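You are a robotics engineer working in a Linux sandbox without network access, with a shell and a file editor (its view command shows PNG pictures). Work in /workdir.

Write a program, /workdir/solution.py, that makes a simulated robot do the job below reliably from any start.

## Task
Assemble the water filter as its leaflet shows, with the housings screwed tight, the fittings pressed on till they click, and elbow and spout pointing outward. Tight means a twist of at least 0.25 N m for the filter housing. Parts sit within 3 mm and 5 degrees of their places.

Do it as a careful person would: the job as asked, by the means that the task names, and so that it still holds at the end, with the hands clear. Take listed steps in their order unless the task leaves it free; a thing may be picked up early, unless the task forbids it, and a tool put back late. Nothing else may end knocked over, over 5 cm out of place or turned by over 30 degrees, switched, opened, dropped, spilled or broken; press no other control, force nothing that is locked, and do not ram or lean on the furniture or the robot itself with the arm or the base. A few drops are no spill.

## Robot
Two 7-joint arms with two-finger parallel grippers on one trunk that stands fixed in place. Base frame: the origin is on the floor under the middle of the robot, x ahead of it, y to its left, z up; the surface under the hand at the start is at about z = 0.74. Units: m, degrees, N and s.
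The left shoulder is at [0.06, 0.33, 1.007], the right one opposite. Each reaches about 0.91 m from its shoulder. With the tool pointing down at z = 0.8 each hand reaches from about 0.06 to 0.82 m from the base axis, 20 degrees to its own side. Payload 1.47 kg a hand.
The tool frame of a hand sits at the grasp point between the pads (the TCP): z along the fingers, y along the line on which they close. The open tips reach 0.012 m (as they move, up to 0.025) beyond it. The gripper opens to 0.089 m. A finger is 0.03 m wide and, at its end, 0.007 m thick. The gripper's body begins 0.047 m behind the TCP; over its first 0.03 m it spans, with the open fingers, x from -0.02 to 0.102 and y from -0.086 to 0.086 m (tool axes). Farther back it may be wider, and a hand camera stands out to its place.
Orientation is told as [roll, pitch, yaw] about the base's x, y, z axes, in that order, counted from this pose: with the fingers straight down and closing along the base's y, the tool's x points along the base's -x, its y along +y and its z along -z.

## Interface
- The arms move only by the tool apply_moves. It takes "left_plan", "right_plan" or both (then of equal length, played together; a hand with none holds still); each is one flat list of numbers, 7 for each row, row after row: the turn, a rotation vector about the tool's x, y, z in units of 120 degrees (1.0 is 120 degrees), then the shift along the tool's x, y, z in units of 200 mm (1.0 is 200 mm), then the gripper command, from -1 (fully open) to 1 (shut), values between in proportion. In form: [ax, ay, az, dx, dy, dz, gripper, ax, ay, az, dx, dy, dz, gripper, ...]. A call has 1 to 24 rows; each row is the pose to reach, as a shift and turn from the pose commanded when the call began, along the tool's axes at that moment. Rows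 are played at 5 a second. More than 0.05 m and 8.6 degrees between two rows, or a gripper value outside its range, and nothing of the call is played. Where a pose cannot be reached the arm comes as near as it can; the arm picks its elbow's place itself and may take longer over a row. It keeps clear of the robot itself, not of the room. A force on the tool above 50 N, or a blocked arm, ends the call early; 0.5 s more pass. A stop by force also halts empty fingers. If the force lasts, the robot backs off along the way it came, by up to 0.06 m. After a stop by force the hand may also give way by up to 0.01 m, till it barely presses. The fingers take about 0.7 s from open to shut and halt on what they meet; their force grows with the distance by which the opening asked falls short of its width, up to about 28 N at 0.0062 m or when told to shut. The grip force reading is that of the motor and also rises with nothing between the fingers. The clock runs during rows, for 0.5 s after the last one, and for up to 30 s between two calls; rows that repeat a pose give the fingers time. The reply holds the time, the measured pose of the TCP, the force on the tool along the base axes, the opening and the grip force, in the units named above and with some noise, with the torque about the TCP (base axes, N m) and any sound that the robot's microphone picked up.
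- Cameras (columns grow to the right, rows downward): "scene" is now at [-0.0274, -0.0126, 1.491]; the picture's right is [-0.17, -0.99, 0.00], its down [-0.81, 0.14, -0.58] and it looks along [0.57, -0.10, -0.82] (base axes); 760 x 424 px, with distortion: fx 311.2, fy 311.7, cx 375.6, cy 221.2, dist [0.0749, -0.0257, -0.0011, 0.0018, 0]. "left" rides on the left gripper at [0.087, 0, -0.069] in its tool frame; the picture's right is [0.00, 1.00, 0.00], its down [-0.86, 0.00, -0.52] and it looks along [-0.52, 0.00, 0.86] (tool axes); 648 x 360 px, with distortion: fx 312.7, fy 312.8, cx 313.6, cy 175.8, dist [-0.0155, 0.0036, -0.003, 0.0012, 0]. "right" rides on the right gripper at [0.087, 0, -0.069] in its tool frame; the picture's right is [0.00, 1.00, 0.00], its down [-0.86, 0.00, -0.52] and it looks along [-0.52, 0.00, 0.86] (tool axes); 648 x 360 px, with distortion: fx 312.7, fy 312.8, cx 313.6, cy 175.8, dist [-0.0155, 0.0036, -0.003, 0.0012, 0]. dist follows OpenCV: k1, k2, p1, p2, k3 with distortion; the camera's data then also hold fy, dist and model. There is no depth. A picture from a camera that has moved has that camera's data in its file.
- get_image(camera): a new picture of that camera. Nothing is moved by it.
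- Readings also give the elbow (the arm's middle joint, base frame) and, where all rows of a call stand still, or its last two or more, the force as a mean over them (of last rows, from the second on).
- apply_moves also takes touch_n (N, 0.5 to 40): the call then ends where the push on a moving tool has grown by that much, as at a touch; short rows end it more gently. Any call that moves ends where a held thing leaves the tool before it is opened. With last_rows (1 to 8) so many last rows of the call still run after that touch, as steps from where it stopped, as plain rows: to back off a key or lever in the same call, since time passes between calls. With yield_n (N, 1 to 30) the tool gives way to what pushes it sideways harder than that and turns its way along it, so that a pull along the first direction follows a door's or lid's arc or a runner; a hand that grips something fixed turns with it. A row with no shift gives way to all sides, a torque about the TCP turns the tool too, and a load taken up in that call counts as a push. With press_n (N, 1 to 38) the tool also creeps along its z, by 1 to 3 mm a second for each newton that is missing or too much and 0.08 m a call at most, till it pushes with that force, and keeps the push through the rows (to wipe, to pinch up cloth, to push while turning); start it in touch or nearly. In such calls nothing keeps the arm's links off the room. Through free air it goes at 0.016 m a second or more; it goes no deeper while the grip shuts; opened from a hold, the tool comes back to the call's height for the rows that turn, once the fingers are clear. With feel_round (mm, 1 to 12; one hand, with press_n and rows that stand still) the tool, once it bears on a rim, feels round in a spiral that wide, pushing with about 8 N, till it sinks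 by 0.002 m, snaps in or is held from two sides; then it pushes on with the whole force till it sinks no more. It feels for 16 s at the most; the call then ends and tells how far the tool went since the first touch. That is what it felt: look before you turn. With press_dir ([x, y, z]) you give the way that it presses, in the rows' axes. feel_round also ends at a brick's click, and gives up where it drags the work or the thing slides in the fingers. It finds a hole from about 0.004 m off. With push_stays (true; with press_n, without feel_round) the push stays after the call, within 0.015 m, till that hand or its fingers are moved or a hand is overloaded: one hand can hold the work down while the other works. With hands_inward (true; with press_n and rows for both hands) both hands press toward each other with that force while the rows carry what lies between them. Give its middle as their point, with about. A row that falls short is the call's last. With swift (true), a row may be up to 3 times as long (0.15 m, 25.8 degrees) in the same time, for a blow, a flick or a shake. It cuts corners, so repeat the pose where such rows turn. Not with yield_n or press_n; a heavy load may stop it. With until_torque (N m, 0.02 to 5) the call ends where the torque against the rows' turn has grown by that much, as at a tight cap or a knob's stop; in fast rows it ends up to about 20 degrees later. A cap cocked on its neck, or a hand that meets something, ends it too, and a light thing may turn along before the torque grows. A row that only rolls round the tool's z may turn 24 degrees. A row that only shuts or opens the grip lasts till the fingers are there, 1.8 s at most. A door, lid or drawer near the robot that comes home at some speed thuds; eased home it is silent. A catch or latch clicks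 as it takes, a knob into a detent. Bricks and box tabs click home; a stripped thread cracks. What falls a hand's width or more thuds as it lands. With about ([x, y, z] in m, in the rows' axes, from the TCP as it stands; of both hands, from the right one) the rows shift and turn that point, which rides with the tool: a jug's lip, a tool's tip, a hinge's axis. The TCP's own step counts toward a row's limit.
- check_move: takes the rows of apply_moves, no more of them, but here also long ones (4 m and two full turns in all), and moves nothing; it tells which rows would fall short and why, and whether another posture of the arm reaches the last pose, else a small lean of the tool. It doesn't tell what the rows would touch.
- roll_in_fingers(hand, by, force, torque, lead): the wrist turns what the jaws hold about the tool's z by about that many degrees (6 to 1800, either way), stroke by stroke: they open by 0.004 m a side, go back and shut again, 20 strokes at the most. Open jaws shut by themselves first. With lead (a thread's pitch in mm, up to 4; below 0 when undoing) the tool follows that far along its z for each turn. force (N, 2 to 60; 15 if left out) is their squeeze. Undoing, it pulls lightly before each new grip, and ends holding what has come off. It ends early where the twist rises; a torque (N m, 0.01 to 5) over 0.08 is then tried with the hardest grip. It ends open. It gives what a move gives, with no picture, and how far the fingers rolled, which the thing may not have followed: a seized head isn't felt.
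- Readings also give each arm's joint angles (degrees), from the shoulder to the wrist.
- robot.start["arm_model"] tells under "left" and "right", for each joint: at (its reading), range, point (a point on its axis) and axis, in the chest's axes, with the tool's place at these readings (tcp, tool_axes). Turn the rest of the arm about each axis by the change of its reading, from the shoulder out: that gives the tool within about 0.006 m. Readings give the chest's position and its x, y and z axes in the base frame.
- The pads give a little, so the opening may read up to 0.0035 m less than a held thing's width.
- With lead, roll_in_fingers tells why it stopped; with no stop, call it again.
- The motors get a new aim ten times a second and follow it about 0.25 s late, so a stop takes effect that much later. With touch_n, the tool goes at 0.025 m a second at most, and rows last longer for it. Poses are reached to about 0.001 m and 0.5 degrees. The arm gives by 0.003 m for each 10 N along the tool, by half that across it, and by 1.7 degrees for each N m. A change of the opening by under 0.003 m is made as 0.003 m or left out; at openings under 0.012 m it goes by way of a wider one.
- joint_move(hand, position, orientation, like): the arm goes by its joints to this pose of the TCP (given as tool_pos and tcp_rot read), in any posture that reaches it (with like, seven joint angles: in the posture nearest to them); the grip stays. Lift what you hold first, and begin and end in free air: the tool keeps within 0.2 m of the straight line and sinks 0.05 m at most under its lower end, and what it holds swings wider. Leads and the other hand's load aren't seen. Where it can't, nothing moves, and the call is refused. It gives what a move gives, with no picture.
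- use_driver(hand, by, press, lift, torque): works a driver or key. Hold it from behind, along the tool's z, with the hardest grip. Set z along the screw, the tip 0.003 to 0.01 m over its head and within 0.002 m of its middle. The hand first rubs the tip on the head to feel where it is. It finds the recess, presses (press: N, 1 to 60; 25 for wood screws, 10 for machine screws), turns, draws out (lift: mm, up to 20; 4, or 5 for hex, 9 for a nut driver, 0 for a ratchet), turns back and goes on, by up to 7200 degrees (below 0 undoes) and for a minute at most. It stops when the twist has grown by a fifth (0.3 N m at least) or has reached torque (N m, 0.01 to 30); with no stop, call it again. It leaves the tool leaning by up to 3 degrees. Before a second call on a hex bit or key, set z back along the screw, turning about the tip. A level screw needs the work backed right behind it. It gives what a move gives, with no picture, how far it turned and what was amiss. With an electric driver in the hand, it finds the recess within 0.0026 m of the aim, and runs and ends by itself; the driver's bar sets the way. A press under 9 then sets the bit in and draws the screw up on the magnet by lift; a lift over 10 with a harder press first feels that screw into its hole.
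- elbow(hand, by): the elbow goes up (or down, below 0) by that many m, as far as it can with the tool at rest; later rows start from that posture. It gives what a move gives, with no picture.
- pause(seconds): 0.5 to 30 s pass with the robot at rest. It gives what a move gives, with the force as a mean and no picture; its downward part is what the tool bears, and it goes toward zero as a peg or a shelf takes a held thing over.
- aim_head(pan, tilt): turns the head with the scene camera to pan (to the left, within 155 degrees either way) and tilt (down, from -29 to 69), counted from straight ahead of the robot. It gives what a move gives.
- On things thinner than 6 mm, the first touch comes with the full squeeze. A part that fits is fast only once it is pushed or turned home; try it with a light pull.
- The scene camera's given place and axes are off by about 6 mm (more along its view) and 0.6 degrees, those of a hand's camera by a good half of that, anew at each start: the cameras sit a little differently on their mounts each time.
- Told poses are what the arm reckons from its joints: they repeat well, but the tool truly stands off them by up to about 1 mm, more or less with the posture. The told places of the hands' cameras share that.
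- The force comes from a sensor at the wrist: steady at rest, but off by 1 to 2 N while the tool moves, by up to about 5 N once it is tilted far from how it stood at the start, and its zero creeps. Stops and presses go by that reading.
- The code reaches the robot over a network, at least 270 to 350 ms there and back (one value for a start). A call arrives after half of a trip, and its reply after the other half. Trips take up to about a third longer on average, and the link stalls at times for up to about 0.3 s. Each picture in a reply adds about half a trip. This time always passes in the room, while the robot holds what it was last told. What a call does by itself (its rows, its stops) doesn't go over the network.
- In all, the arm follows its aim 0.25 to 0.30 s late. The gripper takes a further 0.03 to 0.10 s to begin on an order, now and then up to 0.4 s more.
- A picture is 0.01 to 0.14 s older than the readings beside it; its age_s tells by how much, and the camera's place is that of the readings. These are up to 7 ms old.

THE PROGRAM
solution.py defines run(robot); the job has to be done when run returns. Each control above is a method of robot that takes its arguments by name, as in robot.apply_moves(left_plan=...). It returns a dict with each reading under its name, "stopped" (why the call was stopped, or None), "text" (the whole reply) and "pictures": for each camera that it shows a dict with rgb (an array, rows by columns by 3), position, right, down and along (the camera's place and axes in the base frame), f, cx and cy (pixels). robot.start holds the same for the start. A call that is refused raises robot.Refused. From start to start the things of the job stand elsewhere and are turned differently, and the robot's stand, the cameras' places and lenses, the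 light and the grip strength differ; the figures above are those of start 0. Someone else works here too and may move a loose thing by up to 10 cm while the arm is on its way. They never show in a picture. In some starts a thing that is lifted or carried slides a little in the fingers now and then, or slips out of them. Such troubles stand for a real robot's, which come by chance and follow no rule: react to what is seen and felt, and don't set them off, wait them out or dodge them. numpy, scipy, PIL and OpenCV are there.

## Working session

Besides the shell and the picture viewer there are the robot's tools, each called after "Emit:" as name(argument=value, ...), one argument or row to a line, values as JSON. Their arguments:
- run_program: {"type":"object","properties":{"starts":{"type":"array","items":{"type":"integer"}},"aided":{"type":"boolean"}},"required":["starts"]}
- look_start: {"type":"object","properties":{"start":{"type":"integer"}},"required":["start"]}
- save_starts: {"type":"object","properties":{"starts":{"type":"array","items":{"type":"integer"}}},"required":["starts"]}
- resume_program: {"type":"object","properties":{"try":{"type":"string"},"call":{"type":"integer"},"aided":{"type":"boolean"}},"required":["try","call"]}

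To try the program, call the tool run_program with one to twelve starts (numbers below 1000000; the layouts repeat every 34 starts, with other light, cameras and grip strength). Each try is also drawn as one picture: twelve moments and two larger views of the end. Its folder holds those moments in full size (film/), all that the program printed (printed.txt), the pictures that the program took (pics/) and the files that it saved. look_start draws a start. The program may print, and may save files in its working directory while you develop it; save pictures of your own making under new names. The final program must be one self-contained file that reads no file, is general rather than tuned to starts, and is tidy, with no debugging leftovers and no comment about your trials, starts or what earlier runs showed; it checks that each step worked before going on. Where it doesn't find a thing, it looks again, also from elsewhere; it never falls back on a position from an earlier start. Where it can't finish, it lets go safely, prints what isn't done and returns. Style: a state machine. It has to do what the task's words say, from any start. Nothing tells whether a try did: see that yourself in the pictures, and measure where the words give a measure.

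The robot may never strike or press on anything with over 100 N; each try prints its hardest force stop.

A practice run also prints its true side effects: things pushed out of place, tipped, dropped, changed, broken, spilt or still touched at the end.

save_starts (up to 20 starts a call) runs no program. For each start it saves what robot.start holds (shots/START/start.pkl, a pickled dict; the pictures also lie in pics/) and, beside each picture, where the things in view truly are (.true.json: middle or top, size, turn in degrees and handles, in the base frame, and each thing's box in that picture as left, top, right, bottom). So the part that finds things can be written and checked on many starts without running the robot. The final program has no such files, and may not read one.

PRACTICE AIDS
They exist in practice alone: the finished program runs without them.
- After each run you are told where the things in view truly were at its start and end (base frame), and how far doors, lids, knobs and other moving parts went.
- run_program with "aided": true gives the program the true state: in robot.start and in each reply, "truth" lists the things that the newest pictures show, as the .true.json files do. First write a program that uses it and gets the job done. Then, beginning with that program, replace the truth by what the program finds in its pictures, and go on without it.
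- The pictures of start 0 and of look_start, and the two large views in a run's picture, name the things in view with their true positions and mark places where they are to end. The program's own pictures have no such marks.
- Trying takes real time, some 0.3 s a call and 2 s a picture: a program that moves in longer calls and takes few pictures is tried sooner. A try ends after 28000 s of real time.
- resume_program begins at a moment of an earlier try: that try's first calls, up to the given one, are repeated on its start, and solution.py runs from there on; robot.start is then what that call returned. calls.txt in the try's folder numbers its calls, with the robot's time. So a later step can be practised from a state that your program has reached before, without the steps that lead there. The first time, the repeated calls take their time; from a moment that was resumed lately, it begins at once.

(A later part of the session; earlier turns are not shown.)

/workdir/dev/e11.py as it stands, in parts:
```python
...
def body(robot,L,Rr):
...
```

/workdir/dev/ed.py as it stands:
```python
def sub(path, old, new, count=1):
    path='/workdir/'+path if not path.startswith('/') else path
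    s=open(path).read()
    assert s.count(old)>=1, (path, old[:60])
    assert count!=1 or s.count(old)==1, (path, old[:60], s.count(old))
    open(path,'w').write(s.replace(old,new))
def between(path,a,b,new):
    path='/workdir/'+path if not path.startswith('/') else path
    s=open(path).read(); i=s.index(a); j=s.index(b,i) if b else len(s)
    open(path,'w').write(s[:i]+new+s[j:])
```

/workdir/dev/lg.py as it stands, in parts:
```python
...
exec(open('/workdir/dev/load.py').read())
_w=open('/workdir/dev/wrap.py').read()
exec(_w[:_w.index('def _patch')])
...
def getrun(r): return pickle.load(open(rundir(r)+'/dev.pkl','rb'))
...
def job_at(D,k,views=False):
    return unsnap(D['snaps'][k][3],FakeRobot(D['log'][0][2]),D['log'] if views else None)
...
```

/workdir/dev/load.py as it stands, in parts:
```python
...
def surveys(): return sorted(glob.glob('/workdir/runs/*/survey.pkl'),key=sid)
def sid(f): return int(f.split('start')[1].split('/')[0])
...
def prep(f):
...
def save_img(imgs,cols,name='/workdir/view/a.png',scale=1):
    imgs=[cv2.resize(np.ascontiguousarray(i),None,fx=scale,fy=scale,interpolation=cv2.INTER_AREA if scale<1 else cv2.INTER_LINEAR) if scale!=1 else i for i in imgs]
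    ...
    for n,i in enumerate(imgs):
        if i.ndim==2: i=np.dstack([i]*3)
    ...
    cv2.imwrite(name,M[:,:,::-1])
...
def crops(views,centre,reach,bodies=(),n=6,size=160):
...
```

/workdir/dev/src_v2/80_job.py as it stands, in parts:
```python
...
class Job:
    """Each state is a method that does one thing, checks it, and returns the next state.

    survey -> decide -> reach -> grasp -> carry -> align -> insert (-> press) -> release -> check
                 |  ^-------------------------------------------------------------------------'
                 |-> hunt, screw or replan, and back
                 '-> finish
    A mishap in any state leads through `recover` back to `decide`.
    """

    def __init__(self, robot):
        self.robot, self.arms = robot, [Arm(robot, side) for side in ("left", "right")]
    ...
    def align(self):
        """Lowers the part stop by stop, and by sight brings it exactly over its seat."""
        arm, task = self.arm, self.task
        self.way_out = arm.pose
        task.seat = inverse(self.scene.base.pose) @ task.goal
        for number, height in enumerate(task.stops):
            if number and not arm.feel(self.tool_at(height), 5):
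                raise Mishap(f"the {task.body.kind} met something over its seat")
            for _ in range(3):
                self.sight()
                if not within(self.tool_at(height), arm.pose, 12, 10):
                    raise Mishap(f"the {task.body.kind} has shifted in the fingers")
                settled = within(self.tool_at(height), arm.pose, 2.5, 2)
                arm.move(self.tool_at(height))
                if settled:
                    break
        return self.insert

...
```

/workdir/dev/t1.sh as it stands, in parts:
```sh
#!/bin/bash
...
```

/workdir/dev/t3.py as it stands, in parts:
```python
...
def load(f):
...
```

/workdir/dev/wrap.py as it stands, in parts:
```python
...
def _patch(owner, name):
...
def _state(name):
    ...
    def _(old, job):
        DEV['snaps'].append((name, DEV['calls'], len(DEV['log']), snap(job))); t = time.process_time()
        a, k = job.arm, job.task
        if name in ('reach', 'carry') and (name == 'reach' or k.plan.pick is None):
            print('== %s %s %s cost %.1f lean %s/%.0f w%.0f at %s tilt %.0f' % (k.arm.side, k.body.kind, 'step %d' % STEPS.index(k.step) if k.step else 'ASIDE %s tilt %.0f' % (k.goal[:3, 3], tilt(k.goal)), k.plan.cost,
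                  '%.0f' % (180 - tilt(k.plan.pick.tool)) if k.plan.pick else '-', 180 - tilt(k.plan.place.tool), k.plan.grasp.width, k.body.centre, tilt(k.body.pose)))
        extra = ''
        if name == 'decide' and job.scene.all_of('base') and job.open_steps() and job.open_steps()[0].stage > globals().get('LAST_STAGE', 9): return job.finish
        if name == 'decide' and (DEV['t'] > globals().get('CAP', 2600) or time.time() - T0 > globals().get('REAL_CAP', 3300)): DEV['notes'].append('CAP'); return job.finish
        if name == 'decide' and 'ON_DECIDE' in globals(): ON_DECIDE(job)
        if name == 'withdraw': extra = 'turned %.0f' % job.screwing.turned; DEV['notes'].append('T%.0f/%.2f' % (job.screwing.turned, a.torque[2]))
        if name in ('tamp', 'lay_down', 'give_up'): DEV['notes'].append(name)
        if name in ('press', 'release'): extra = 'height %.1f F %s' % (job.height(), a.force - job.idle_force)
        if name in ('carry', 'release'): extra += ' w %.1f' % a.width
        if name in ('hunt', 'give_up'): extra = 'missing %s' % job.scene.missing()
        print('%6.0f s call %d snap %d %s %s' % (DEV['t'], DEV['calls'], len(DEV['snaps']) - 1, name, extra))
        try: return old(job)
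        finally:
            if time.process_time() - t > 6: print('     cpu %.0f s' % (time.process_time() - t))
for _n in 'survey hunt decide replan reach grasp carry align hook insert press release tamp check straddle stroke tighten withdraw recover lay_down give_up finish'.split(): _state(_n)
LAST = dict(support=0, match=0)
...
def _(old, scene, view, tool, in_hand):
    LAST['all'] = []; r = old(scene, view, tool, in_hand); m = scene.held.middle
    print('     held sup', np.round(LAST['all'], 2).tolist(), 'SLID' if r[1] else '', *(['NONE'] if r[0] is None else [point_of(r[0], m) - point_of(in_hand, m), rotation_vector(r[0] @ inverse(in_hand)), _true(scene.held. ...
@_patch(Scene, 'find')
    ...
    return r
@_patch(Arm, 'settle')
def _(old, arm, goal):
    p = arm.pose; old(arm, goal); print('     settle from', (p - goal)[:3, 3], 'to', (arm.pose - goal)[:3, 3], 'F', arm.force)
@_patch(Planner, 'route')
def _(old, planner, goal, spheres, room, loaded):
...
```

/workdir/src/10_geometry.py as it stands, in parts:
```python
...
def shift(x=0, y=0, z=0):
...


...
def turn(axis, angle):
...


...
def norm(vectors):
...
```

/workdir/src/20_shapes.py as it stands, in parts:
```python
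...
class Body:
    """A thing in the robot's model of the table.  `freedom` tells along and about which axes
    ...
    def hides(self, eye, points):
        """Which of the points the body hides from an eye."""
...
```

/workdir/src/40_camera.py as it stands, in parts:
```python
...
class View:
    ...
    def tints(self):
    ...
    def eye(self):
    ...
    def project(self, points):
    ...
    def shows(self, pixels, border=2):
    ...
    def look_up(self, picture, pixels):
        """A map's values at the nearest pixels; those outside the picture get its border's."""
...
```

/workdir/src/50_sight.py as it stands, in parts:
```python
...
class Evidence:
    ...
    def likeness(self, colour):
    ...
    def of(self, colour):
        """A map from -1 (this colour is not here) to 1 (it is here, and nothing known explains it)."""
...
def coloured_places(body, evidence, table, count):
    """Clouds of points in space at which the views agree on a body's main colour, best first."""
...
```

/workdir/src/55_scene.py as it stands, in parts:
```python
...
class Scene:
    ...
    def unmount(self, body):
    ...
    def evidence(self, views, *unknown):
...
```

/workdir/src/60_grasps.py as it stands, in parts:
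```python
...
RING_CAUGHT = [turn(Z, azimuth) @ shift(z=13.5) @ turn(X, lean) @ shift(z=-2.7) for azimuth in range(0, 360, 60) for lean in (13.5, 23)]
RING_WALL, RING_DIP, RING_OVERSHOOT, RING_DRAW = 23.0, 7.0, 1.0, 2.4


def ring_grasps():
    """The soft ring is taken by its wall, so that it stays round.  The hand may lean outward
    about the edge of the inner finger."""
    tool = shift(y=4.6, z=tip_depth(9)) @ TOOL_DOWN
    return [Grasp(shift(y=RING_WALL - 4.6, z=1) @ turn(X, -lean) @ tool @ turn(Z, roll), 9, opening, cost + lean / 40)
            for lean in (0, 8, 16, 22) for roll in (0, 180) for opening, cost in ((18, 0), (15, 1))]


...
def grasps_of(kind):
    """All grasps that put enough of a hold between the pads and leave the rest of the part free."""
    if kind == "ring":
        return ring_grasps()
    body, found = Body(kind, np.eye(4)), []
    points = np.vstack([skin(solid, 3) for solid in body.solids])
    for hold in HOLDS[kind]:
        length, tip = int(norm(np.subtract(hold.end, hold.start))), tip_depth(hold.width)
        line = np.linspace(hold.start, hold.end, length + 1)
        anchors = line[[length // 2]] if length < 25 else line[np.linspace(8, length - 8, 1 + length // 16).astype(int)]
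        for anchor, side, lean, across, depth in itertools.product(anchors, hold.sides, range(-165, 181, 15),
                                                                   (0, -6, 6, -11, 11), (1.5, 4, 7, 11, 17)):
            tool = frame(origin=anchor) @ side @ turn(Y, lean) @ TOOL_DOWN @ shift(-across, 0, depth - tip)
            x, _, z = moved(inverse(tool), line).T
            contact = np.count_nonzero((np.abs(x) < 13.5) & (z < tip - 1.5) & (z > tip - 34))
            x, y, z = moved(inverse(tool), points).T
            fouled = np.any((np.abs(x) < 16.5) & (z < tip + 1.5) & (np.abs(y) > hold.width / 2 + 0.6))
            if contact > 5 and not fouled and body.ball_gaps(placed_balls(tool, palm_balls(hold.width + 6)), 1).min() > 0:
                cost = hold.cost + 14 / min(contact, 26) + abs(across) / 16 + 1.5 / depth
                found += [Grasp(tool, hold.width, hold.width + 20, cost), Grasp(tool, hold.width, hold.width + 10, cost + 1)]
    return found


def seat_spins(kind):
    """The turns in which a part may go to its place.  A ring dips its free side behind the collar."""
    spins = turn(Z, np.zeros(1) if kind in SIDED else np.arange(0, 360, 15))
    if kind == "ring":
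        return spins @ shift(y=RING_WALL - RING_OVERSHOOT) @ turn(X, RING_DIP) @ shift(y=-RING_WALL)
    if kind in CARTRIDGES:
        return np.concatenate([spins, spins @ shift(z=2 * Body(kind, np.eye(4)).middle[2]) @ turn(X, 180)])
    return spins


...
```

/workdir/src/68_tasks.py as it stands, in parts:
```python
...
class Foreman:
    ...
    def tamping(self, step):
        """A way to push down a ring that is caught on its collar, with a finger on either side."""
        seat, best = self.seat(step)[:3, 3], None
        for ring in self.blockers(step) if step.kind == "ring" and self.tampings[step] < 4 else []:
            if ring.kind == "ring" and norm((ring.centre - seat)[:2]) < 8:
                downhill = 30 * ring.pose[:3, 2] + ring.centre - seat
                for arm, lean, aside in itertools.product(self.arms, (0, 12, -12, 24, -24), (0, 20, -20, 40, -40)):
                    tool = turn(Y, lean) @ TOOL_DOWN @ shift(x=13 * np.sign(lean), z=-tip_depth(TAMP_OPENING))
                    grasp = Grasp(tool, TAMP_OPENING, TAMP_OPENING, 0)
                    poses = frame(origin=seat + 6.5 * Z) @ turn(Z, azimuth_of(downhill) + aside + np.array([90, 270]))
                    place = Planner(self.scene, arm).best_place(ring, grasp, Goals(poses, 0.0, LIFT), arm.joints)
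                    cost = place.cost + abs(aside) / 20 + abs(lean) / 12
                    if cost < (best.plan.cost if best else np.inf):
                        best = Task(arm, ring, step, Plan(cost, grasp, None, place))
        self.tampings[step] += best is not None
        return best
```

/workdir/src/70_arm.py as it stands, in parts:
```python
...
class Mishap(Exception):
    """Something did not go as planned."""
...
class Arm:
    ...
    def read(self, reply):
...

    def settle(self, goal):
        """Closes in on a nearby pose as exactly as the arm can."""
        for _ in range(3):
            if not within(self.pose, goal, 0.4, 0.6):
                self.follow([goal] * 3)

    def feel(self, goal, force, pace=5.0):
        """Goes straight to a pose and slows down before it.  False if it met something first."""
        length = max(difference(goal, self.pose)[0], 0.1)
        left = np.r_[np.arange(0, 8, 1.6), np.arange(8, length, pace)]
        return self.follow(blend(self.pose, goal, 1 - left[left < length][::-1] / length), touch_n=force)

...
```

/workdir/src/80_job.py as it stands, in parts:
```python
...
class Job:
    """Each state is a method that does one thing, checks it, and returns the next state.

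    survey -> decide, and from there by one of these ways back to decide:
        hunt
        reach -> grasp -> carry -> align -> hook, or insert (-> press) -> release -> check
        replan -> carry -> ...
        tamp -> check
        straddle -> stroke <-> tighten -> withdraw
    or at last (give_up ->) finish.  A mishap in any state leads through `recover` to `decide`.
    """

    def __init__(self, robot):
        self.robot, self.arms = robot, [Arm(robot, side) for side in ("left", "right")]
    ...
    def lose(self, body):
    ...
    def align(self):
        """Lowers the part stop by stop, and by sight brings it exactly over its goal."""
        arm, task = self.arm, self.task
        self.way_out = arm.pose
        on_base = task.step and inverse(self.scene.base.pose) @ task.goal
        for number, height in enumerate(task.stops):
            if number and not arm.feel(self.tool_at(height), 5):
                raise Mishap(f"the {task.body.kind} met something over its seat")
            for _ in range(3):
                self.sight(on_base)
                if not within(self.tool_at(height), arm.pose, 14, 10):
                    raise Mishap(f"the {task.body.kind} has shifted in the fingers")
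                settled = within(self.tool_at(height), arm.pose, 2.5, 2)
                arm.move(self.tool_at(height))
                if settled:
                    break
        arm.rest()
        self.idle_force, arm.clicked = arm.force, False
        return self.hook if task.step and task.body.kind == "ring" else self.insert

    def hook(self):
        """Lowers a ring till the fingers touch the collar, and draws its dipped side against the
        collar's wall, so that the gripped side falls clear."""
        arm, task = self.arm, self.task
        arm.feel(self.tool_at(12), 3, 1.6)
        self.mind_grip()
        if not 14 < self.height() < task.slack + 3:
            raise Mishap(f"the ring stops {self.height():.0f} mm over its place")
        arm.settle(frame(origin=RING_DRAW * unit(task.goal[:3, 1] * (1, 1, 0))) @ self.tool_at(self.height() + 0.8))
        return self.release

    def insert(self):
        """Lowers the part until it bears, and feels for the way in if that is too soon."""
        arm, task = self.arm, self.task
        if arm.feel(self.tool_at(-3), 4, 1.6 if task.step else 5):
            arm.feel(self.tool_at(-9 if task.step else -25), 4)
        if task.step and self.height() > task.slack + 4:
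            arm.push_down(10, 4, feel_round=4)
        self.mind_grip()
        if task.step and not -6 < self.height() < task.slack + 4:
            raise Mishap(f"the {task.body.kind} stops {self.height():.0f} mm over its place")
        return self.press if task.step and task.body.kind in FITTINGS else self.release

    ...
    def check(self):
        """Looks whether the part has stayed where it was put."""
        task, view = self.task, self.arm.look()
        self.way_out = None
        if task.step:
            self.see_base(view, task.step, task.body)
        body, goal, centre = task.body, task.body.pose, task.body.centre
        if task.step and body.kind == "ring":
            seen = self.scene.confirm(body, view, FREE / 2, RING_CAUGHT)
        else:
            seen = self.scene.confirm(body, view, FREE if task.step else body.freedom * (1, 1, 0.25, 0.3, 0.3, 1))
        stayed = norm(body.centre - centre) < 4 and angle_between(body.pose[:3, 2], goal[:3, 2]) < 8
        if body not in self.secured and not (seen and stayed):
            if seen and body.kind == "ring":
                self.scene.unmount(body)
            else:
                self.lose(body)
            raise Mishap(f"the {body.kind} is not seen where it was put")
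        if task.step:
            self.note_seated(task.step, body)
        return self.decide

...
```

```bash
cd /workdir; grep -B22 -A32 "shifted in the fingers" runs/022_start61/trace.txt | cut -c1-190; echo; grep -B20 -A30 "ring stops" runs/022_start64/trace.txt | cut -c1-190
```

```text
While in 'check': the ring is not seen where it was put
   204 s call 102 snap 21 recover 
VARIANT -12 0
   208 s call 103 snap 22 decide 
   208 s call 103 snap 23 tamp 
     base sup 0.65 [ 0.1 -0.3  0.3] [-0.24, 0.01, 0.01] truth-est [-0.4  1.8  0. ] tilt 0/0
     ! 108 apply_moves {'touch_n': 2.5} ['stopped in row 11 (left hand): the force on the tool changed by as much as was asked']
   224 s call 111 snap 24 check 
     base sup 0.62 [-0.  -0.   0.2] [-0.22, 0.02, -0.02] truth-est [-0.4  1.8  0. ] tilt 0/0
     confirm ring True sup 0.82 match 0.04 [-0.9  0.2  0.5] [-0.3  0.5  0. ] truth-est [ 1.   0.8 -1.2] tilt 0/1
VARIANT 0 3
   225 s call 113 snap 25 decide 
== left ring step 0 cost 5.4 lean 22/22 w9 at [520.4 441.4 758.5] tilt 1
   225 s call 113 snap 26 reach 
     route room 35 2
     confirm ring True sup 0.83 match 0.93 [-0.6  0.1  0.8] [-0.2  1.3  0.1] truth-est [ 0.2  0.5 -1.2] tilt 0/2
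   233 s call 118 snap 27 grasp 
   244 s call 122 snap 28 carry  w 10.1
     route room 35 2
   248 s call 124 snap 29 align 
     held sup [0.28999999165534973, 0.28999999165534973, 0.33000001311302185, 0.3700000047683716, 0.3199999928474426, 0.33000001311302185, 0.3199999928474426, 0.2800000011920929] SLID [-3.3 
     base sup 0.57 [0.3 0.6 0.2] [-0.14, 0.07, -0.2] truth-est [-0.3  1.   0. ] tilt 0/0
While in 'align': the ring has shifted in the fingers
   249 s call 126 snap 30 recover 
VARIANT -8 2
   254 s call 128 snap 31 decide 
   254 s call 128 snap 32 replan 
   254 s call 128 snap 33 lay_down 
     ! 129 apply_moves {'touch_n': 4} ['stopped in row 9 (left hand): the force on the tool changed by as much as was asked']
VARIANT -8 2
   260 s call 131 snap 34 decide 
   260 s call 131 snap 35 hunt missing ['ring']
     find ring True [656.7 128.8 780. ] sup 0.82 match 0.22 truth-est [ 0.3  1.2 -2. ] tilt 0/2
VARIANT -8 2
   274 s call 140 snap 36 decide 
== left carbon step 4 cost 0.8 lean 0/0 w38 at [643.5 541.8 790. ] tilt 0
   274 s call 140 snap 37 reach 
     confirm carbon True sup 0.90 match 0.93 [-0.5 -0.8  0. ] [ 0. -0. -0.] truth-est [-0.   0.9  0. ] tilt 0/0
   282 s call 144 snap 38 grasp 
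   294 s call 148 snap 39 carry  w 36.0
     route room 35 2
   298 s call 150 snap 40 align 
     held sup [0.8100000023841858, 0.8299999833106995]  [-0.1  0.5 -0.3] [-0.2  0.8  0. ] truth-est [ 1.2  1.3 -0.7] tilt 0/1 log 152
     base sup 0.68 [-0.2 -0.5 -0.4] [-0.12, -0.02, 0.14] truth-est [-0.2  1.5  0. ] tilt 0/0
     held sup [0.8199999928474426, 0.5]  [-0.2  0.5 -0.4] [-0.2  0.8  0. ] truth-est [1.  1.1 0.1] tilt 1/0 log 156
     base sup 0.68 [-0.2 -0.  -0.3] [-0.21, -0.02, 0.01] truth-est [-0.1  1.4  0. ] tilt 0/0
   308 s call 158 snap 41 insert 
     ! 159 apply_moves {'touch_n': 4} ['stopped in row 22 (left hand): the force on the tool changed by as much as was asked']
   314 s call 159 snap 42 release height 0.8 F [ 0.2 -0.1  1.3] w 36.0
   317 s call 161 snap 43 check 
     base sup 0.69 [ 0.  -0.3 -0.4] [-0.14, -0.04, -0.05] truth-est [-0.3  1.6  0. ] tilt 0/0
     confirm carbon True sup 0.79 match 0.58 [0.  0.7 0.3] [-0.  0. -0.] truth-est [ 0.2  1.6 -0.3] tilt 0/0
   318 s call 163 snap 45 finish 
Not done: sediment (stage 3), resin (stage 3), plug (stage 4), plug (stage 4), plug (stage 4), housing (stage 5), housing (stage 5), housing (stage 5), gauge (stage 6), knob (stage 6), elbow
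VERDICT  ['tamp', 'tamp', 'lay_down']

     base sup 0.66 [-0.1  0.1 -0.9] [-0.07, -0.18, -0.03] truth-est [-0.8 -0.2  0. ] tilt 0/0
     confirm ring True sup 0.76 match 0.03 [-0.7  0.2  0.2] [-0.4  0.3  0. ] truth-est [ 0.1 -0.3 -0.9] tilt 0/0
VARIANT 0 3
   267 s call 136 snap 29 decide 
== left ring step 0 cost 5.2 lean 22/22 w9 at [520.  442.4 758.7] tilt 0
   267 s call 136 snap 30 reach 
     route room 35 2
     confirm ring True sup 0.80 match 0.97 [0.7 0.4 0. ] [-0.   0.  -0.4] truth-est [-0.6 -0.8 -0.7] tilt 0/0
   274 s call 141 snap 31 grasp 
   286 s call 145 snap 32 carry  w 9.6
     route room 35 2
   289 s call 147 snap 33 align 
     held sup [0.38999998569488525, 0.5199999809265137] SLID [ 0.3  0.6 -9.3] [-1.8  0.4 -0. ] truth-est [-0.1  1.9 -3.3] tilt 16/2 log 149
     base sup 0.61 [-0.4 -0.3 -0.6] [-0.17, -0.03, 0.3] truth-est [-0.8  0.4  0. ] tilt 0/0
     held sup [0.5600000023841858, 0.41999998688697815]  [0.2 0.2 0.1] [0.2 0.3 0. ] truth-est [-0.7  2.2 -3.6] tilt 13/1 log 152
     base sup 0.63 [ 0.5  0.5 -0.6] [-0.17, -0.04, -0.22] truth-est [-0.7  0.4  0. ] tilt 0/0
     held sup [0.5299999713897705, 0.4300000071525574]  [0.3 0.2 0.1] [ 0.   0.1 -0. ] truth-est [-0.1  1.8 -3.7] tilt 14/0 log 156
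     base sup 0.62 [ 0.2  0.5 -0.5] [-0.21, -0.08, -0.01] truth-est [-0.7  0.3  0. ] tilt 0/0
   301 s call 158 snap 34 hook 
     ! 159 apply_moves {'touch_n': 3} ['stopped in row 5 (left hand): the force on the tool changed by as much as was asked']
While in 'hook': the ring stops 28 mm over its place
   303 s call 159 snap 35 recover 
VARIANT -8 2
   307 s call 161 snap 36 decide 
   307 s call 161 snap 37 replan 
   307 s call 161 snap 38 lay_down 
     ! 162 apply_moves {'touch_n': 4} ['stopped in row 9 (left hand): the force on the tool changed by as much as was asked']
VARIANT -8 2
   313 s call 164 snap 39 decide 
   313 s call 164 snap 40 hunt missing ['ring']
     find ring True [576.3 146.3 788.8] sup 0.81 match 0.42 truth-est [-0.3 -0.3  0.2] tilt 13/10
VARIANT -8 2
   324 s call 173 snap 41 decide 
   324 s call 173 snap 42 tamp 
     base sup 0.62 [ 0.1  0.2 -0.7] [-0.16, -0.08, -0.15] truth-est [-0.5 -0.3  0. ] tilt 0/0
     ! 179 apply_moves {'touch_n': 2.5} ['stopped in row 12 (left hand): the force on the tool changed by as much as was asked']
   344 s call 182 snap 43 check 
     base sup 0.63 [ 0.1 -0.5 -0.8] [-0.17, -0.08, 0.06] truth-est [-0.5 -0.2  0. ] tilt 0/0
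     confirm ring True sup 0.84 match 0.21 [-0.2 -0.4  0.3] [-0.6  0.1  0. ] truth-est [-0.6 -0.2 -1. ] tilt 0/1
   346 s call 184 snap 45 finish 
Not done: sediment (stage 3), carbon (stage 3), resin (stage 3), plug (stage 4), plug (stage 4), plug (stage 4), housing (stage 5), housing (stage 5), housing (stage 5), gauge (stage 6), kno
VERDICT  ['tamp', 'tamp', 'lay_down', 'tamp']
```

```bash
cd /workdir; cat dev/t1.py; python - <<'E'
exec(open('dev/ed.py').read())
sub('src/60_grasps.py','''RING_WALL, RING_DIP, RING_OVERSHOOT, RING_DRAW = 23.0, 7.0, 1.0, 2.4
''','')
sub('src/60_grasps.py','shift(y=RING_WALL - 4.6, z=1)','shift(y=18.4, z=1)')
sub('src/60_grasps.py','for lean in (0, 8, 16, 22) for','for lean in (0, 8, 16) for')
sub('src/60_grasps.py','cost + lean / 40)','cost + lean / 16)')
sub('src/60_grasps.py','''    """The turns in which a part may go to its place.  A ring dips its free side behind the collar."""''','''    """The turns in which a part may go to its place."""''')
sub('src/60_grasps.py','''    if kind == "ring":
        return spins @ shift(y=RING_WALL - RING_OVERSHOOT) @ turn(X, RING_DIP) @ shift(y=-RING_WALL)
''','')
between('src/70_arm.py','    def settle(self, goal):','    def feel(','')
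between('src/80_job.py','    def hook(self):','    def insert(','')
sub('src/80_job.py','return self.hook if task.step and task.body.kind == "ring" else self.insert','return self.insert')
sub('src/80_job.py','align -> hook, or insert (-> press)','align -> insert (-> press)')
sub('src/80_job.py','''        if body not in self.secured and not (seen and stayed):
            if seen and body.kind == "ring":
                self.scene.unmount(body)
            else:
                self.lose(body)
            raise Mishap(f"the {body.kind} is not seen where it was put")
        if task.step:
''','''        if seen and not stayed and body.kind == "ring":
            self.scene.unmount(body)
        elif body not in self.secured and not (seen and stayed):
            self.lose(body)
            raise Mishap(f"the {body.kind} is not seen where it was put")
        elif task.step:
''')
sub('src/80_job.py','''        """Looks whether the part has stayed where it was put."""''','''        """Looks whether the part has stayed where it was put.  A ring often catches on its collar."""''')
sub('src/68_tasks.py','self.tampings[step] < 4','self.tampings[step] < 6')
between('dev/wrap.py',"@_patch(Arm, 'settle')","@_patch(Planner, 'route')",'')
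sub('dev/wrap.py','align hook insert','align insert')
sub('dev/wrap.py',"np.round(LAST['all'], 2).tolist()","' '.join('%.2f' % x for x in LAST['all'])")
sub('dev/wrap.py',"if name in ('tamp', 'lay_down', 'give_up')","if name in ('lay_down', 'give_up')")
E
time dev/t1.sh
```

```text
# offline stock taking on all surveys: t1.py 0|1 [starts]
exec(open('/workdir/dev/load.py').read())
def test(f):
    t0=time.time(); s,cams,views=prep(f); scene=Scene(find_table(views)); T=truth_bodies(s['truth'])
    def err(b):
        C=[x for x in T if x.kind==b.kind]
        if not C: return 0,0
        x=min(C,key=lambda x:norm(x.centre-b.centre)); d=b.centre-1000*np.array(x.t['centre']); a=tilt(b.pose)
        if b.kind=='base': return norm(d[:2]),abs(wrapped(heading(b.pose)-x.t['yaw']))
        return norm(d),abs(min(a,180-a)-min(x.t['tilt'],180-x.t['tilt'])) if b.kind in TWO_ENDED else abs(a-x.t['tilt'])
    old=scene.sightings; log=[]
    def spy(kind,views):
        for o in old(kind,views):
            log.append([o,False]); yield o
    scene.sightings=spy; add=scene.add
    def spy2(b): log[-1][1]=True; add(b)
    scene.add=spy2
    scene.take_stock(views)
    for o,ok in log: print('S',sid(f),o.body.kind.replace(' ','_'),int(ok),'%.2f %.2f %.2f'%o[:3],'%.1f %.1f'%err(o.body),*o.body.centre.astype(int))
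    if scene.missing(): print('M',sid(f),scene.missing())
    print('T',sid(f),'%.0f'%(time.time()-t0),flush=True)
    pickle.dump(dict(table=scene.table,bodies=[(b.kind,b.pose,b.freedom) for b in scene.bodies]),open(f[:-4]+'_found.pkl','wb'))
FS=[f for f in surveys() if len(sys.argv)<3 or str(sid(f)) in sys.argv[2:]]
for f in FS[int(sys.argv[1])::2]: test(f)
Still running in the background as job /tmp/bash_jobs.1000/27689084651e (pid 6601).
```

```bash
cd /workdir; tail -n +26 /tmp/bash_jobs.1000/27689084651e/stdout; cat /tmp/bash_jobs.1000/27689084651e/stderr
```

```text
M 40 ['elbow']
M 42 ['resin']
M 44 ['gauge']
M 46 ['carbon', 'housing']
M 50 ['elbow']
M 52 ['gauge']
M 54 ['resin']
M 56 ['gauge']
M 58 ['elbow']
M 60 ['elbow']
M 62 ['gauge', 'elbow']
M 64 ['sediment', 'housing']
M 66 ['elbow']
M 69 ['housing', 'gauge', 'elbow']
M 35 ['housing', 'gauge', 'elbow']
M 39 ['housing']
M 45 ['carbon', 'knob', 'elbow']
M 47 ['plug']
M 49 ['elbow']
M 51 ['resin', 'elbow']
M 59 ['resin', 'elbow']
M 63 ['gauge']
M 65 ['elbow']
M 67 ['resin', 'housing']
accepted but off:
S 36 gauge 1 1.32 0.73 0.77 2.8 9.6 640 -285 765
S 42 elbow 1 0.90 0.64 0.64 0.7 9.7 435 -134 748
S 46 elbow 1 0.65 0.69 0.63 1.0 15.0 525 144 748
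S 64 elbow 1 0.80 0.63 0.66 1.7 15.5 726 -342 757
S 49 housing 1 0.66 0.59 0.55 7.8 1.2 536 -541 777
min support accepted / max support of wrong:
gauge 0.77/0.56; sediment 0.81/0.36; spout_board 0.49/; base 0.47/0.30; ring 0.68/; leaflet 0.34/; spout 0.37/; knob 0.72/; carbon 0.78/0.54; resin 0.75/0.49; elbow 0.63/0.80; plug 0.59/; housing 0.34/0.54; 
34:31s 36:31s 38:31s 40:32s 42:34s 44:34s 46:37s 48:40s 50:33s 52:36s 54:33s 56:37s 58:33s 60:35s 62:42s 64:37s 66:32s 69:37s 35:36s 37:32s 39:34s 41:30s 43:30s 45:37s 47:32s 49:34s 51:33s 53:35s 55:32s 57:35s 59:34s 61:32s 63:36s 65:34s 67:36s 
real	10m22.838s
user	19m40.899s
sys	0m6.357s
```

```bash
cd /workdir; python - <<'E'
L=[l.split() for l in open('/tmp/t1.txt')]
import re
M={l[1]:re.findall(r"'([a-z ]+)'",' '.join(l)) for l in L if l[0]=='M'}
for s,ks in sorted(M.items()):
    for k in ks:
        R=[l for l in L if l[0]=='S' and l[1]==s and l[2]==k and l[3]=='0']
        seen=set(); print(s,k, ' | '.join(' '.join(r[5:]) for r in sorted(R,key=lambda r:float(r[7]))[:2]))
E
```

```text
35 housing 0.43 0.60 3.3 2.0 747 -623 765 | 0.41 0.55 4.9 1.2 743 -620 768
35 gauge 0.50 0.45 17.7 127.8 478 -324 780 | 0.51 0.39 145.2 85.3 445 -462 762
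35 elbow 0.69 0.55 2.7 24.1 449 -464 757 | 0.72 0.57 6.4 34.3 447 -462 761
38 elbow 0.66 0.69 0.7 2.2 815 -412 749 | 0.19 0.50 867.1 2.3 507 397 754
39 housing 0.54 0.60 1.8 3.7 642 -660 766 | 0.54 0.60 1.8 3.7 642 -660 766
40 elbow 0.67 0.51 4.3 53.0 462 -188 755 | 0.38 0.46 345.0 23.6 650 98 793
42 resin 0.68 0.82 2.7 0.0 808 413 790 | 0.75 0.91 2.7 0.0 808 413 790
44 gauge 0.51 0.45 21.2 137.9 536 -280 784 | 0.51 0.45 21.2 137.9 536 -280 784
45 carbon 0.25 0.49 18.3 59.7 273 60 782 | 0.25 0.49 18.3 59.7 273 60 782
45 knob 0.05 0.95 5.1 4.8 294 -414 754 | 0.05 0.95 5.1 4.8 294 -414 754
45 elbow 0.65 0.55 10.7 3.3 464 -625 758 | 0.12 0.36 201.1 17.9 421 -485 892
46 carbon 0.35 0.96 2.0 0.0 804 421 790 | 0.35 0.96 2.0 0.0 804 421 790
46 housing 0.42 0.65 2.5 1.6 686 -444 773 | 0.42 0.65 2.5 1.6 686 -444 773
47 plug 0.70 0.79 1.5 0.6 748 400 755 | 0.70 0.79 1.5 0.6 748 400 755
49 elbow 0.34 0.55 8.6 46.9 327 -116 757 | 0.34 0.37 229.1 36.7 533 -24 791
50 elbow 0.48 0.58 12.4 1.6 666 -187 767 | 0.42 0.29 220.6 5.7 878 -216 780
51 resin 0.87 0.95 1.1 0.0 889 504 790 | 0.87 0.93 1.1 0.0 889 504 789
51 elbow 0.65 0.54 0.5 26.0 490 -260 748 | 0.61 0.28 451.2 2.3 928 -158 786
52 gauge 0.50 0.56 20.5 137.4 403 -305 784 | 0.50 0.56 20.5 137.4 403 -305 784
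54 resin 0.92 0.78 1.9 0.1 765 490 758 | 0.92 0.78 1.9 0.1 765 490 758
56 gauge 0.52 0.47 18.9 132.1 467 -247 781 | 0.52 0.47 18.9 132.1 467 -247 781
58 elbow 0.47 0.72 12.3 3.8 352 -542 759 | 0.18 0.57 512.7 13.3 788 -309 864
59 resin 0.57 0.79 3.6 0.0 690 540 790 | 0.57 0.79 3.6 0.0 690 540 790
59 elbow 0.46 0.43 0.0 0.0 624 102 786 | 0.31 0.52 0.0 0.0 873 -5 770
60 elbow 0.54 0.42 4.6 9.0 521 -476 753 | 0.68 0.55 5.7 34.8 518 -478 754
62 gauge 0.49 0.50 15.8 115.8 536 -315 778 | 0.49 0.50 15.8 115.8 536 -315 778
62 elbow 0.67 0.62 8.7 31.5 673 -556 750 | 0.67 0.62 8.7 31.5 673 -556 750
63 gauge 0.45 0.51 10.4 61.3 519 -246 769 | 0.45 0.51 10.4 61.3 519 -246 769
64 sediment -0.45 0.22 0.0 0.0 529 -243 794 | 0.56 0.91 0.0 0.0 685 417 798
64 housing 0.76 0.62 0.6 1.5 726 -425 771 | 0.76 0.62 0.9 0.7 726 -425 771
65 elbow 0.68 0.54 2.4 18.1 642 -412 756 | 0.68 0.52 5.9 35.8 642 -413 760
66 elbow 0.16 0.45 518.4 16.4 564 -97 780 | 0.34 0.38 575.6 3.6 643 -48 777
67 resin 0.86 0.92 1.1 0.0 766 464 789 | 0.87 0.93 1.1 0.0 766 464 790
67 housing 0.51 0.56 1.0 1.6 706 -442 772 | 0.51 0.56 1.0 1.6 706 -442 772
69 housing 0.45 0.61 2.9 0.5 746 -624 766 | 0.45 0.61 2.9 0.5 746 -624 766
69 gauge 0.52 0.48 19.1 130.1 480 -317 782 | 0.52 0.52 20.4 138.8 478 -325 783
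69 elbow 0.58 0.52 7.3 37.2 447 -462 762 | 0.58 0.55 8.2 38.4 447 -462 763
```

```bash
cd /workdir; export OMP_NUM_THREADS=1; grep -h "find elbow" runs/022_start65/trace.txt runs/022_start66/trace.txt | cut -c1-150; cat > /tmp/e1.py <<'E'
exec(open('/workdir/dev/lg.py').read())
ims=[]
for r,k in (('022_start65',11),('022_start66',25)):
    D=getrun(r); job=job_at(D,k,True); t=[x for x in D['log'][0][2]['truth'] if 'elbow' in x['name']][0]; print(t, job.scene.table, len(job.views))
    c=1000*np.array(t['centre'])
    ims+=crops(job.views,c,45,[b for b in job.scene.bodies if b.kind=='elbow'],n=6,size=220)
save_img(ims,6)
E
python /tmp/e1.py
```

```text
     find elbow False [ 642 -412  756  642 -413  760  601   84  785] sup 0.23 match 0.26 
     find elbow False [ 898 -210  748  643 -417  760  905 -211  752] sup 0.22 match 0.72 
     find elbow False [ 643 -417  760  644 -413  764  602   89  779] sup 0.21 match 0.43 
     find elbow False [ 643 -417  760  644 -413  764  607   94  779] sup 0.21 match 0.43 
     find elbow False [ 645 -417  757  604   92  781  645 -405  760] sup 0.22 match 0.22 
     find elbow True [ 641.6 -411.1  755.5] sup 0.25 match 0.09 truth-est [ 0.4  0.1 -0.5] tilt 90/90
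     find elbow False [643 -48 777 880 111 760] sup 0.15 match 0.14 
     find elbow False [ 834 -271  859  634  -58  783] sup 0.41 match 0.21 
     find elbow False [ 637  -55  784  835 -261  843] sup 0.20 match 0.13 
     find elbow False [867 109 756 856 112 763 637 -45 781] sup 0.19 match 0.17 
     find elbow False [826 112 760 854 112 759 820 107 756] sup 0.26 match 0.82 
     find elbow False [860 108 755 850 109 752 840 114 764] sup 0.13 match 0.87 
     find elbow False [664 188 771 843 108 756 634 -59 785] sup 0.49 match 0.35 
     find elbow False [ 664  187  766  635  -52  783  832 -264  860] sup 0.45 match 0.21 
     find elbow False [ 885 -294  755  664  187  766  642  -55  784] sup 0.26 match 0.90 
     find elbow False [835 113 762 668 184 766 818 111 769] sup 0.15 match 0.86 
     find elbow False [822 108 757 823 116 765 665 185 769] sup 0.23 match 0.82 
     find elbow False [822 111 758 825 111 755 669 182 768] sup 0.19 match 0.61 
     find elbow False [824 120 759 797 237 871 806 218 860] sup 0.26 match 0.57 
{'name': 'inlet elbow', 'centre': [0.642, -0.411, 0.755], 'size': [0.044, 0.02, 0.032], 'yaw': 30.0, 'tilt': 90, 'foot_top_z': [0.74, 0.77]} [[ 350. -610.]
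 [1140.  630.]] 24
{'name': 'inlet elbow', 'centre': [0.544, -0.615, 0.749], 'size': [0.044, 0.02, 0.032], 'yaw': -59.0, 'tilt': 90, 'foot_top_z': [0.738, 0.761]} [[ 355. -715.]
 [1145.  525.]] 24
```

View /workdir/view/a.png

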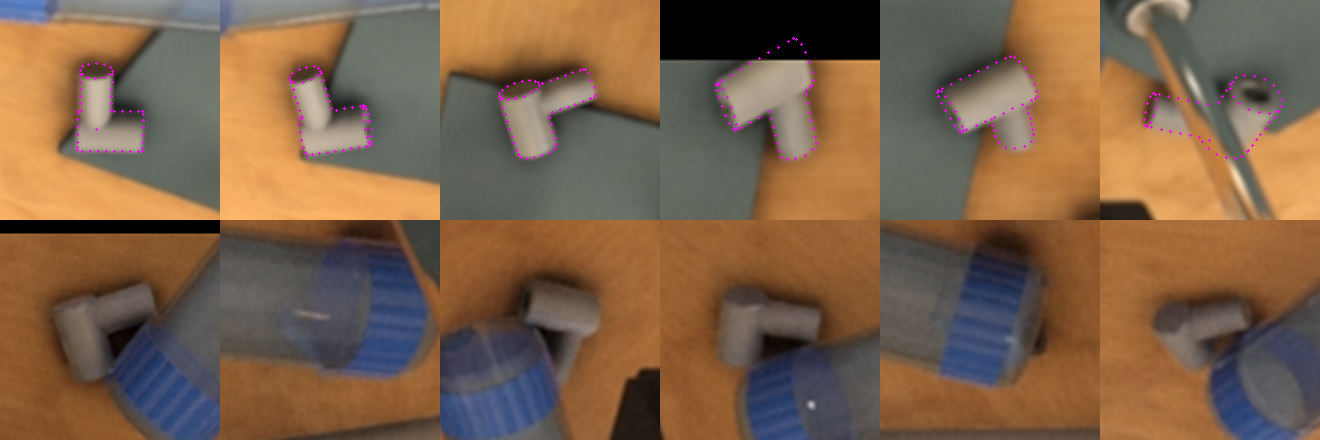

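```bash
cd /workdir; export OMP_NUM_THREADS=1; cat > /tmp/e2.py <<'E'
exec(open('/workdir/dev/load.py').read())
ims=[]
for f in surveys():
    s,cams,views=prep(f); T=[t for t in s['truth'] if 'elbow' in t['name']]
    c=1000*np.array(T[0]['centre']) if T else np.array([829,-470,749.])
    im=crops(views,c,32,n=2,size=110); cv2.putText(im[0],str(sid(f)),(2,12),0,0.45,(255,255,255),1); ims+=im
    tin=[]
    for v in views:
        u=v.project(c[None])
        if v.shows(u[0],5) and not v.fingers.hides(v.eye,c[None])[0]: tin.append(float(v.look_up(v.likeness['grey']-v.likeliest,u)[0]))
    print(sid(f),c,T and (T[0]['yaw'],T[0]['tilt']),np.array(tin))
save_img(ims,12)
E
python /tmp/e2.py
```

```text
34 [ 338. -341.  749.] (3.0, 90) [ 0.  -1.3 -0.6 -1.1]
35 [ 450. -462.  756.] (-11.0, 90) [-1.6  0.   0.  -0.1]
36 [ 837. -123.  749.] (172.0, 90) [-0.7  0.  -1.2  0.   0. ]
37 [ 583. -457.  749.] (-49.0, 90) [ 0.   0.   0.  -0.1]
38 [ 815. -413.  749.] (167.0, 90) [-0.8  0. ]
39 [ 386. -160.  749.] (-134.0, 90) [ 0.   0.   0.   0.   0.  -3.5 -4.1]
40 [ 463. -188.  751.] (74.0, 68) [ 0.  -1.  -0.9  0.  -0.  -0.8 -0.2 -0.2]
41 [ 393. -148.  749.] (-157.0, 90) [-2.3  0.   0.   0.  -2.3 -4.1 -3.5]
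42 [ 435. -135.  749.] (99.0, 90) [ 0.   0.   0.  -0.2 -0.1  0.  -0.3  0. ]
43 [ 431. -421.  749.] (126.0, 90) [0. 0. 0. 0. 0.]
44 [ 415. -508.  749.] (34.0, 90) [ 0.   0.  -0.5 -0.9]
45 [ 466. -620.  749.] (-123.0, 90) [0. 0. 0. 0.]
46 [525. 144. 749.] (-152.0, 90) [ 0.  -0.9 -0.7 -1.1  0.   0.   0. ]
47 [753.  22. 749.] (-110.0, 90) [  0.    0.    0.  -11.5   0.   -1.3  -0.    0. ]
48 [ 490. -449.  749.] (144.0, 90) [0. 0. 0. 0.]
49 [ 329. -118.  749.] (-132.0, 90) [-4.1 -3.5 -3.4 -4.3]
50 [ 661. -190.  757.] (17.0, 90) [ 0.   0.   0.   0.  -0.5 -1.3  0. ]
51 [ 491. -261.  749.] (97.0, 90) [ 0.  -0.3 -0.3  0.   0.  -0.6 -0.1]
52 [628. -17. 749.] (105.0, 90) [  0.   -1.4 -17.5   0.    0.   -0.5  -2.1   0.   -0.5]
53 [ 491. -182.  757.] (150.0, 90) [0. 0. 0. 0. 0. 0. 0. 0. 0.]
54 [820. -24. 749.] (-125.0, 90) [ 0.  -0.7  0.  -1.4 -0.9]
55 [ 526. -471.  749.] (94.0, 90) [ 0.   0.   0.  -0.1]
56 [373.  57. 749.] (168.0, 90) [ 0.  -3.3  0.   0.   0.  -1.8]
57 [ 336. -431.  749.] (102.0, 90) [-0.4 -0.2  0.   0. ]
58 [ 346. -541.  749.] (-3.0, 90) [-2.4  0. ]
59 [ 829. -470.  749.] [] [-0.]
60 [ 520. -477.  749.] (2.0, 90) [0. 0. 0. 0.]
61 [760. -13. 749.] (-97.0, 90) [-1.   0.   0.   0.  -0.8 -0.8 -0.4]
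62 [ 674. -548.  749.] (14.0, 90) [-2.1  0.   0. ]
63 [ 458. -148.  749.] (146.0, 90) [ 0.  -1.4  0.   0.  -0.8 -3.7 -0.9 -0.6]
64 [ 725. -341.  757.] (154.0, 90) [ 0.  -0.7  0.   0.   0. ]
65 [ 642. -411.  755.] (30.0, 90) [-0.6  0.   0.   0. ]
66 [ 544. -615.  749.] (-59.0, 90) [ -7.3  -2.1 -14.7]
67 [486.  98. 749.] (-73.0, 90) [ 0.  -1.6 -0.5  0.   0.  -1.9 -1.8 -2. ]
69 [ 450. -462.  756.] (-11.0, 90) [-0.3 -2.5  0.  -0.6]
```

View /workdir/view/a.png

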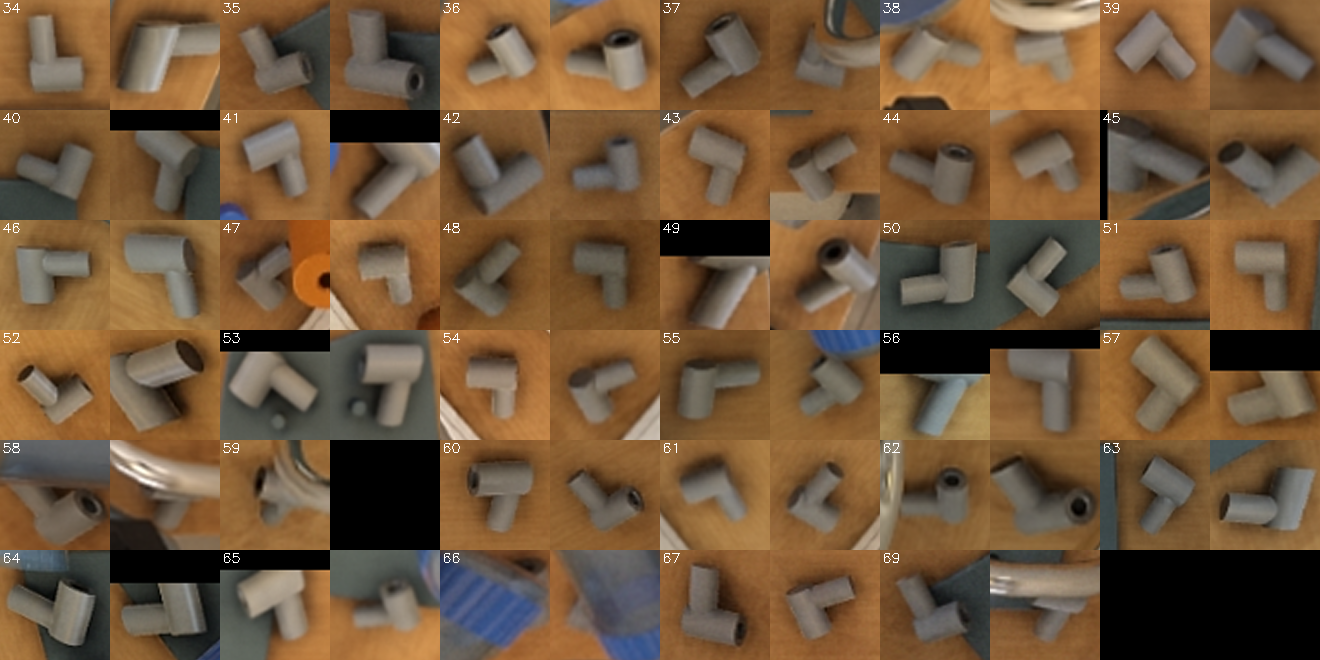

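```bash
cd /workdir; export OMP_NUM_THREADS=1; cat > /tmp/e1.py <<'E'
exec(open('/workdir/dev/lg.py').read())
D=getrun('022_start66'); job=job_at(D,25,True); c=np.array([544,-615,749.])
ev=job.scene.evidence(job.views); ims=[]; ims2=[]
order=sorted(range(len(ev)),key=lambda i:norm(ev[i].view.eye-c))
for i in order:
    v=ev[i].view; u=v.project(c[None])[0]
    if not v.shows(u,5) or v.fingers.hides(v.eye,c[None])[0]: continue
    k=160/(2.4*45*312/norm(v.eye-c)); M=np.array([[k,0,80-k*u[0]],[0,k,80-k*u[1]]])
    ims.append(cv2.warpAffine(v.rgb,M,(160,160))); ims2.append(cv2.warpAffine((ev[i].of('grey')+1)*127,M,(160,160)))
    t=v.tints()-v.camera.wood; print(i,np.round(v.look_up(t,v.project(np.array([[535,-620,758.]])))[0],2).tolist(),np.round(np.median(t[100:250,200:450],(0,1)),2).tolist())
print([ (p.mean(0),len(p)) for p in coloured_places(Body('elbow',np.eye(4)),ev,job.scene.table,10)])
save_img(ims[:8]+ims2[:8],8)
E
python /tmp/e1.py
```

```text
20 [-0.30000001192092896, 0.5099999904632568, -0.23000000417232513] [-0.0, 0.029999999329447746, -0.25]
23 [-0.41999998688697815, 0.7400000095367432, -0.5] [-0.15000000596046448, 0.3400000035762787, -0.20999999344348907]
18 [-0.20999999344348907, 0.46000000834465027, -0.20000000298023224] [0.0, 0.019999999552965164, -0.15000000596046448]
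22 [-0.28999999165534973, 0.5099999904632568, -0.1899999976158142] [-0.029999999329447746, 0.029999999329447746, -0.1899999976158142]
19 [-0.699999988079071, 1.0099999904632568, -0.4099999964237213] [-0.0, 0.05000000074505806, -0.2800000011920929]
21 [-0.28999999165534973, 0.5199999809265137, -0.11999999731779099] [-0.029999999329447746, 0.05999999865889549, -0.10000000149011612]
10 [-0.30000001192092896, 0.5199999809265137, -0.009999999776482582] [-0.14000000059604645, 0.28999999165534973, -0.17000000178813934]
8 [-0.38999998569488525, 0.7400000095367432, -0.6000000238418579] [-0.3799999952316284, 0.49000000953674316, -0.3100000023841858]
11 [-0.4699999988079071, 0.7200000286102295, -0.27000001072883606] [-0.18000000715255737, 0.3499999940395355, -0.25999999046325684]
4 [-0.44999998807907104, 0.699999988079071, -0.2800000011920929] [-0.11999999731779099, 0.30000001192092896, -0.25]
[(array([793.2, 237.1, 875.1]), 170), (array([786. , 268.4, 897.9]), 40), (array([801.2, 142.6, 783.3]), 172), (array([805. , 204. , 854.3]), 180), (array([834.8, 134.3, 774.2]), 84), (array([672. , 190. , 754.5]), 123), (array([ 838.7, -303.7,  762.4]), 226), (array([833.9,  91.5, 752.8]), 237), (array([802. , 112.2, 761.1]), 130), (array([636.5, -59.4, 794.2]), 56)]
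```

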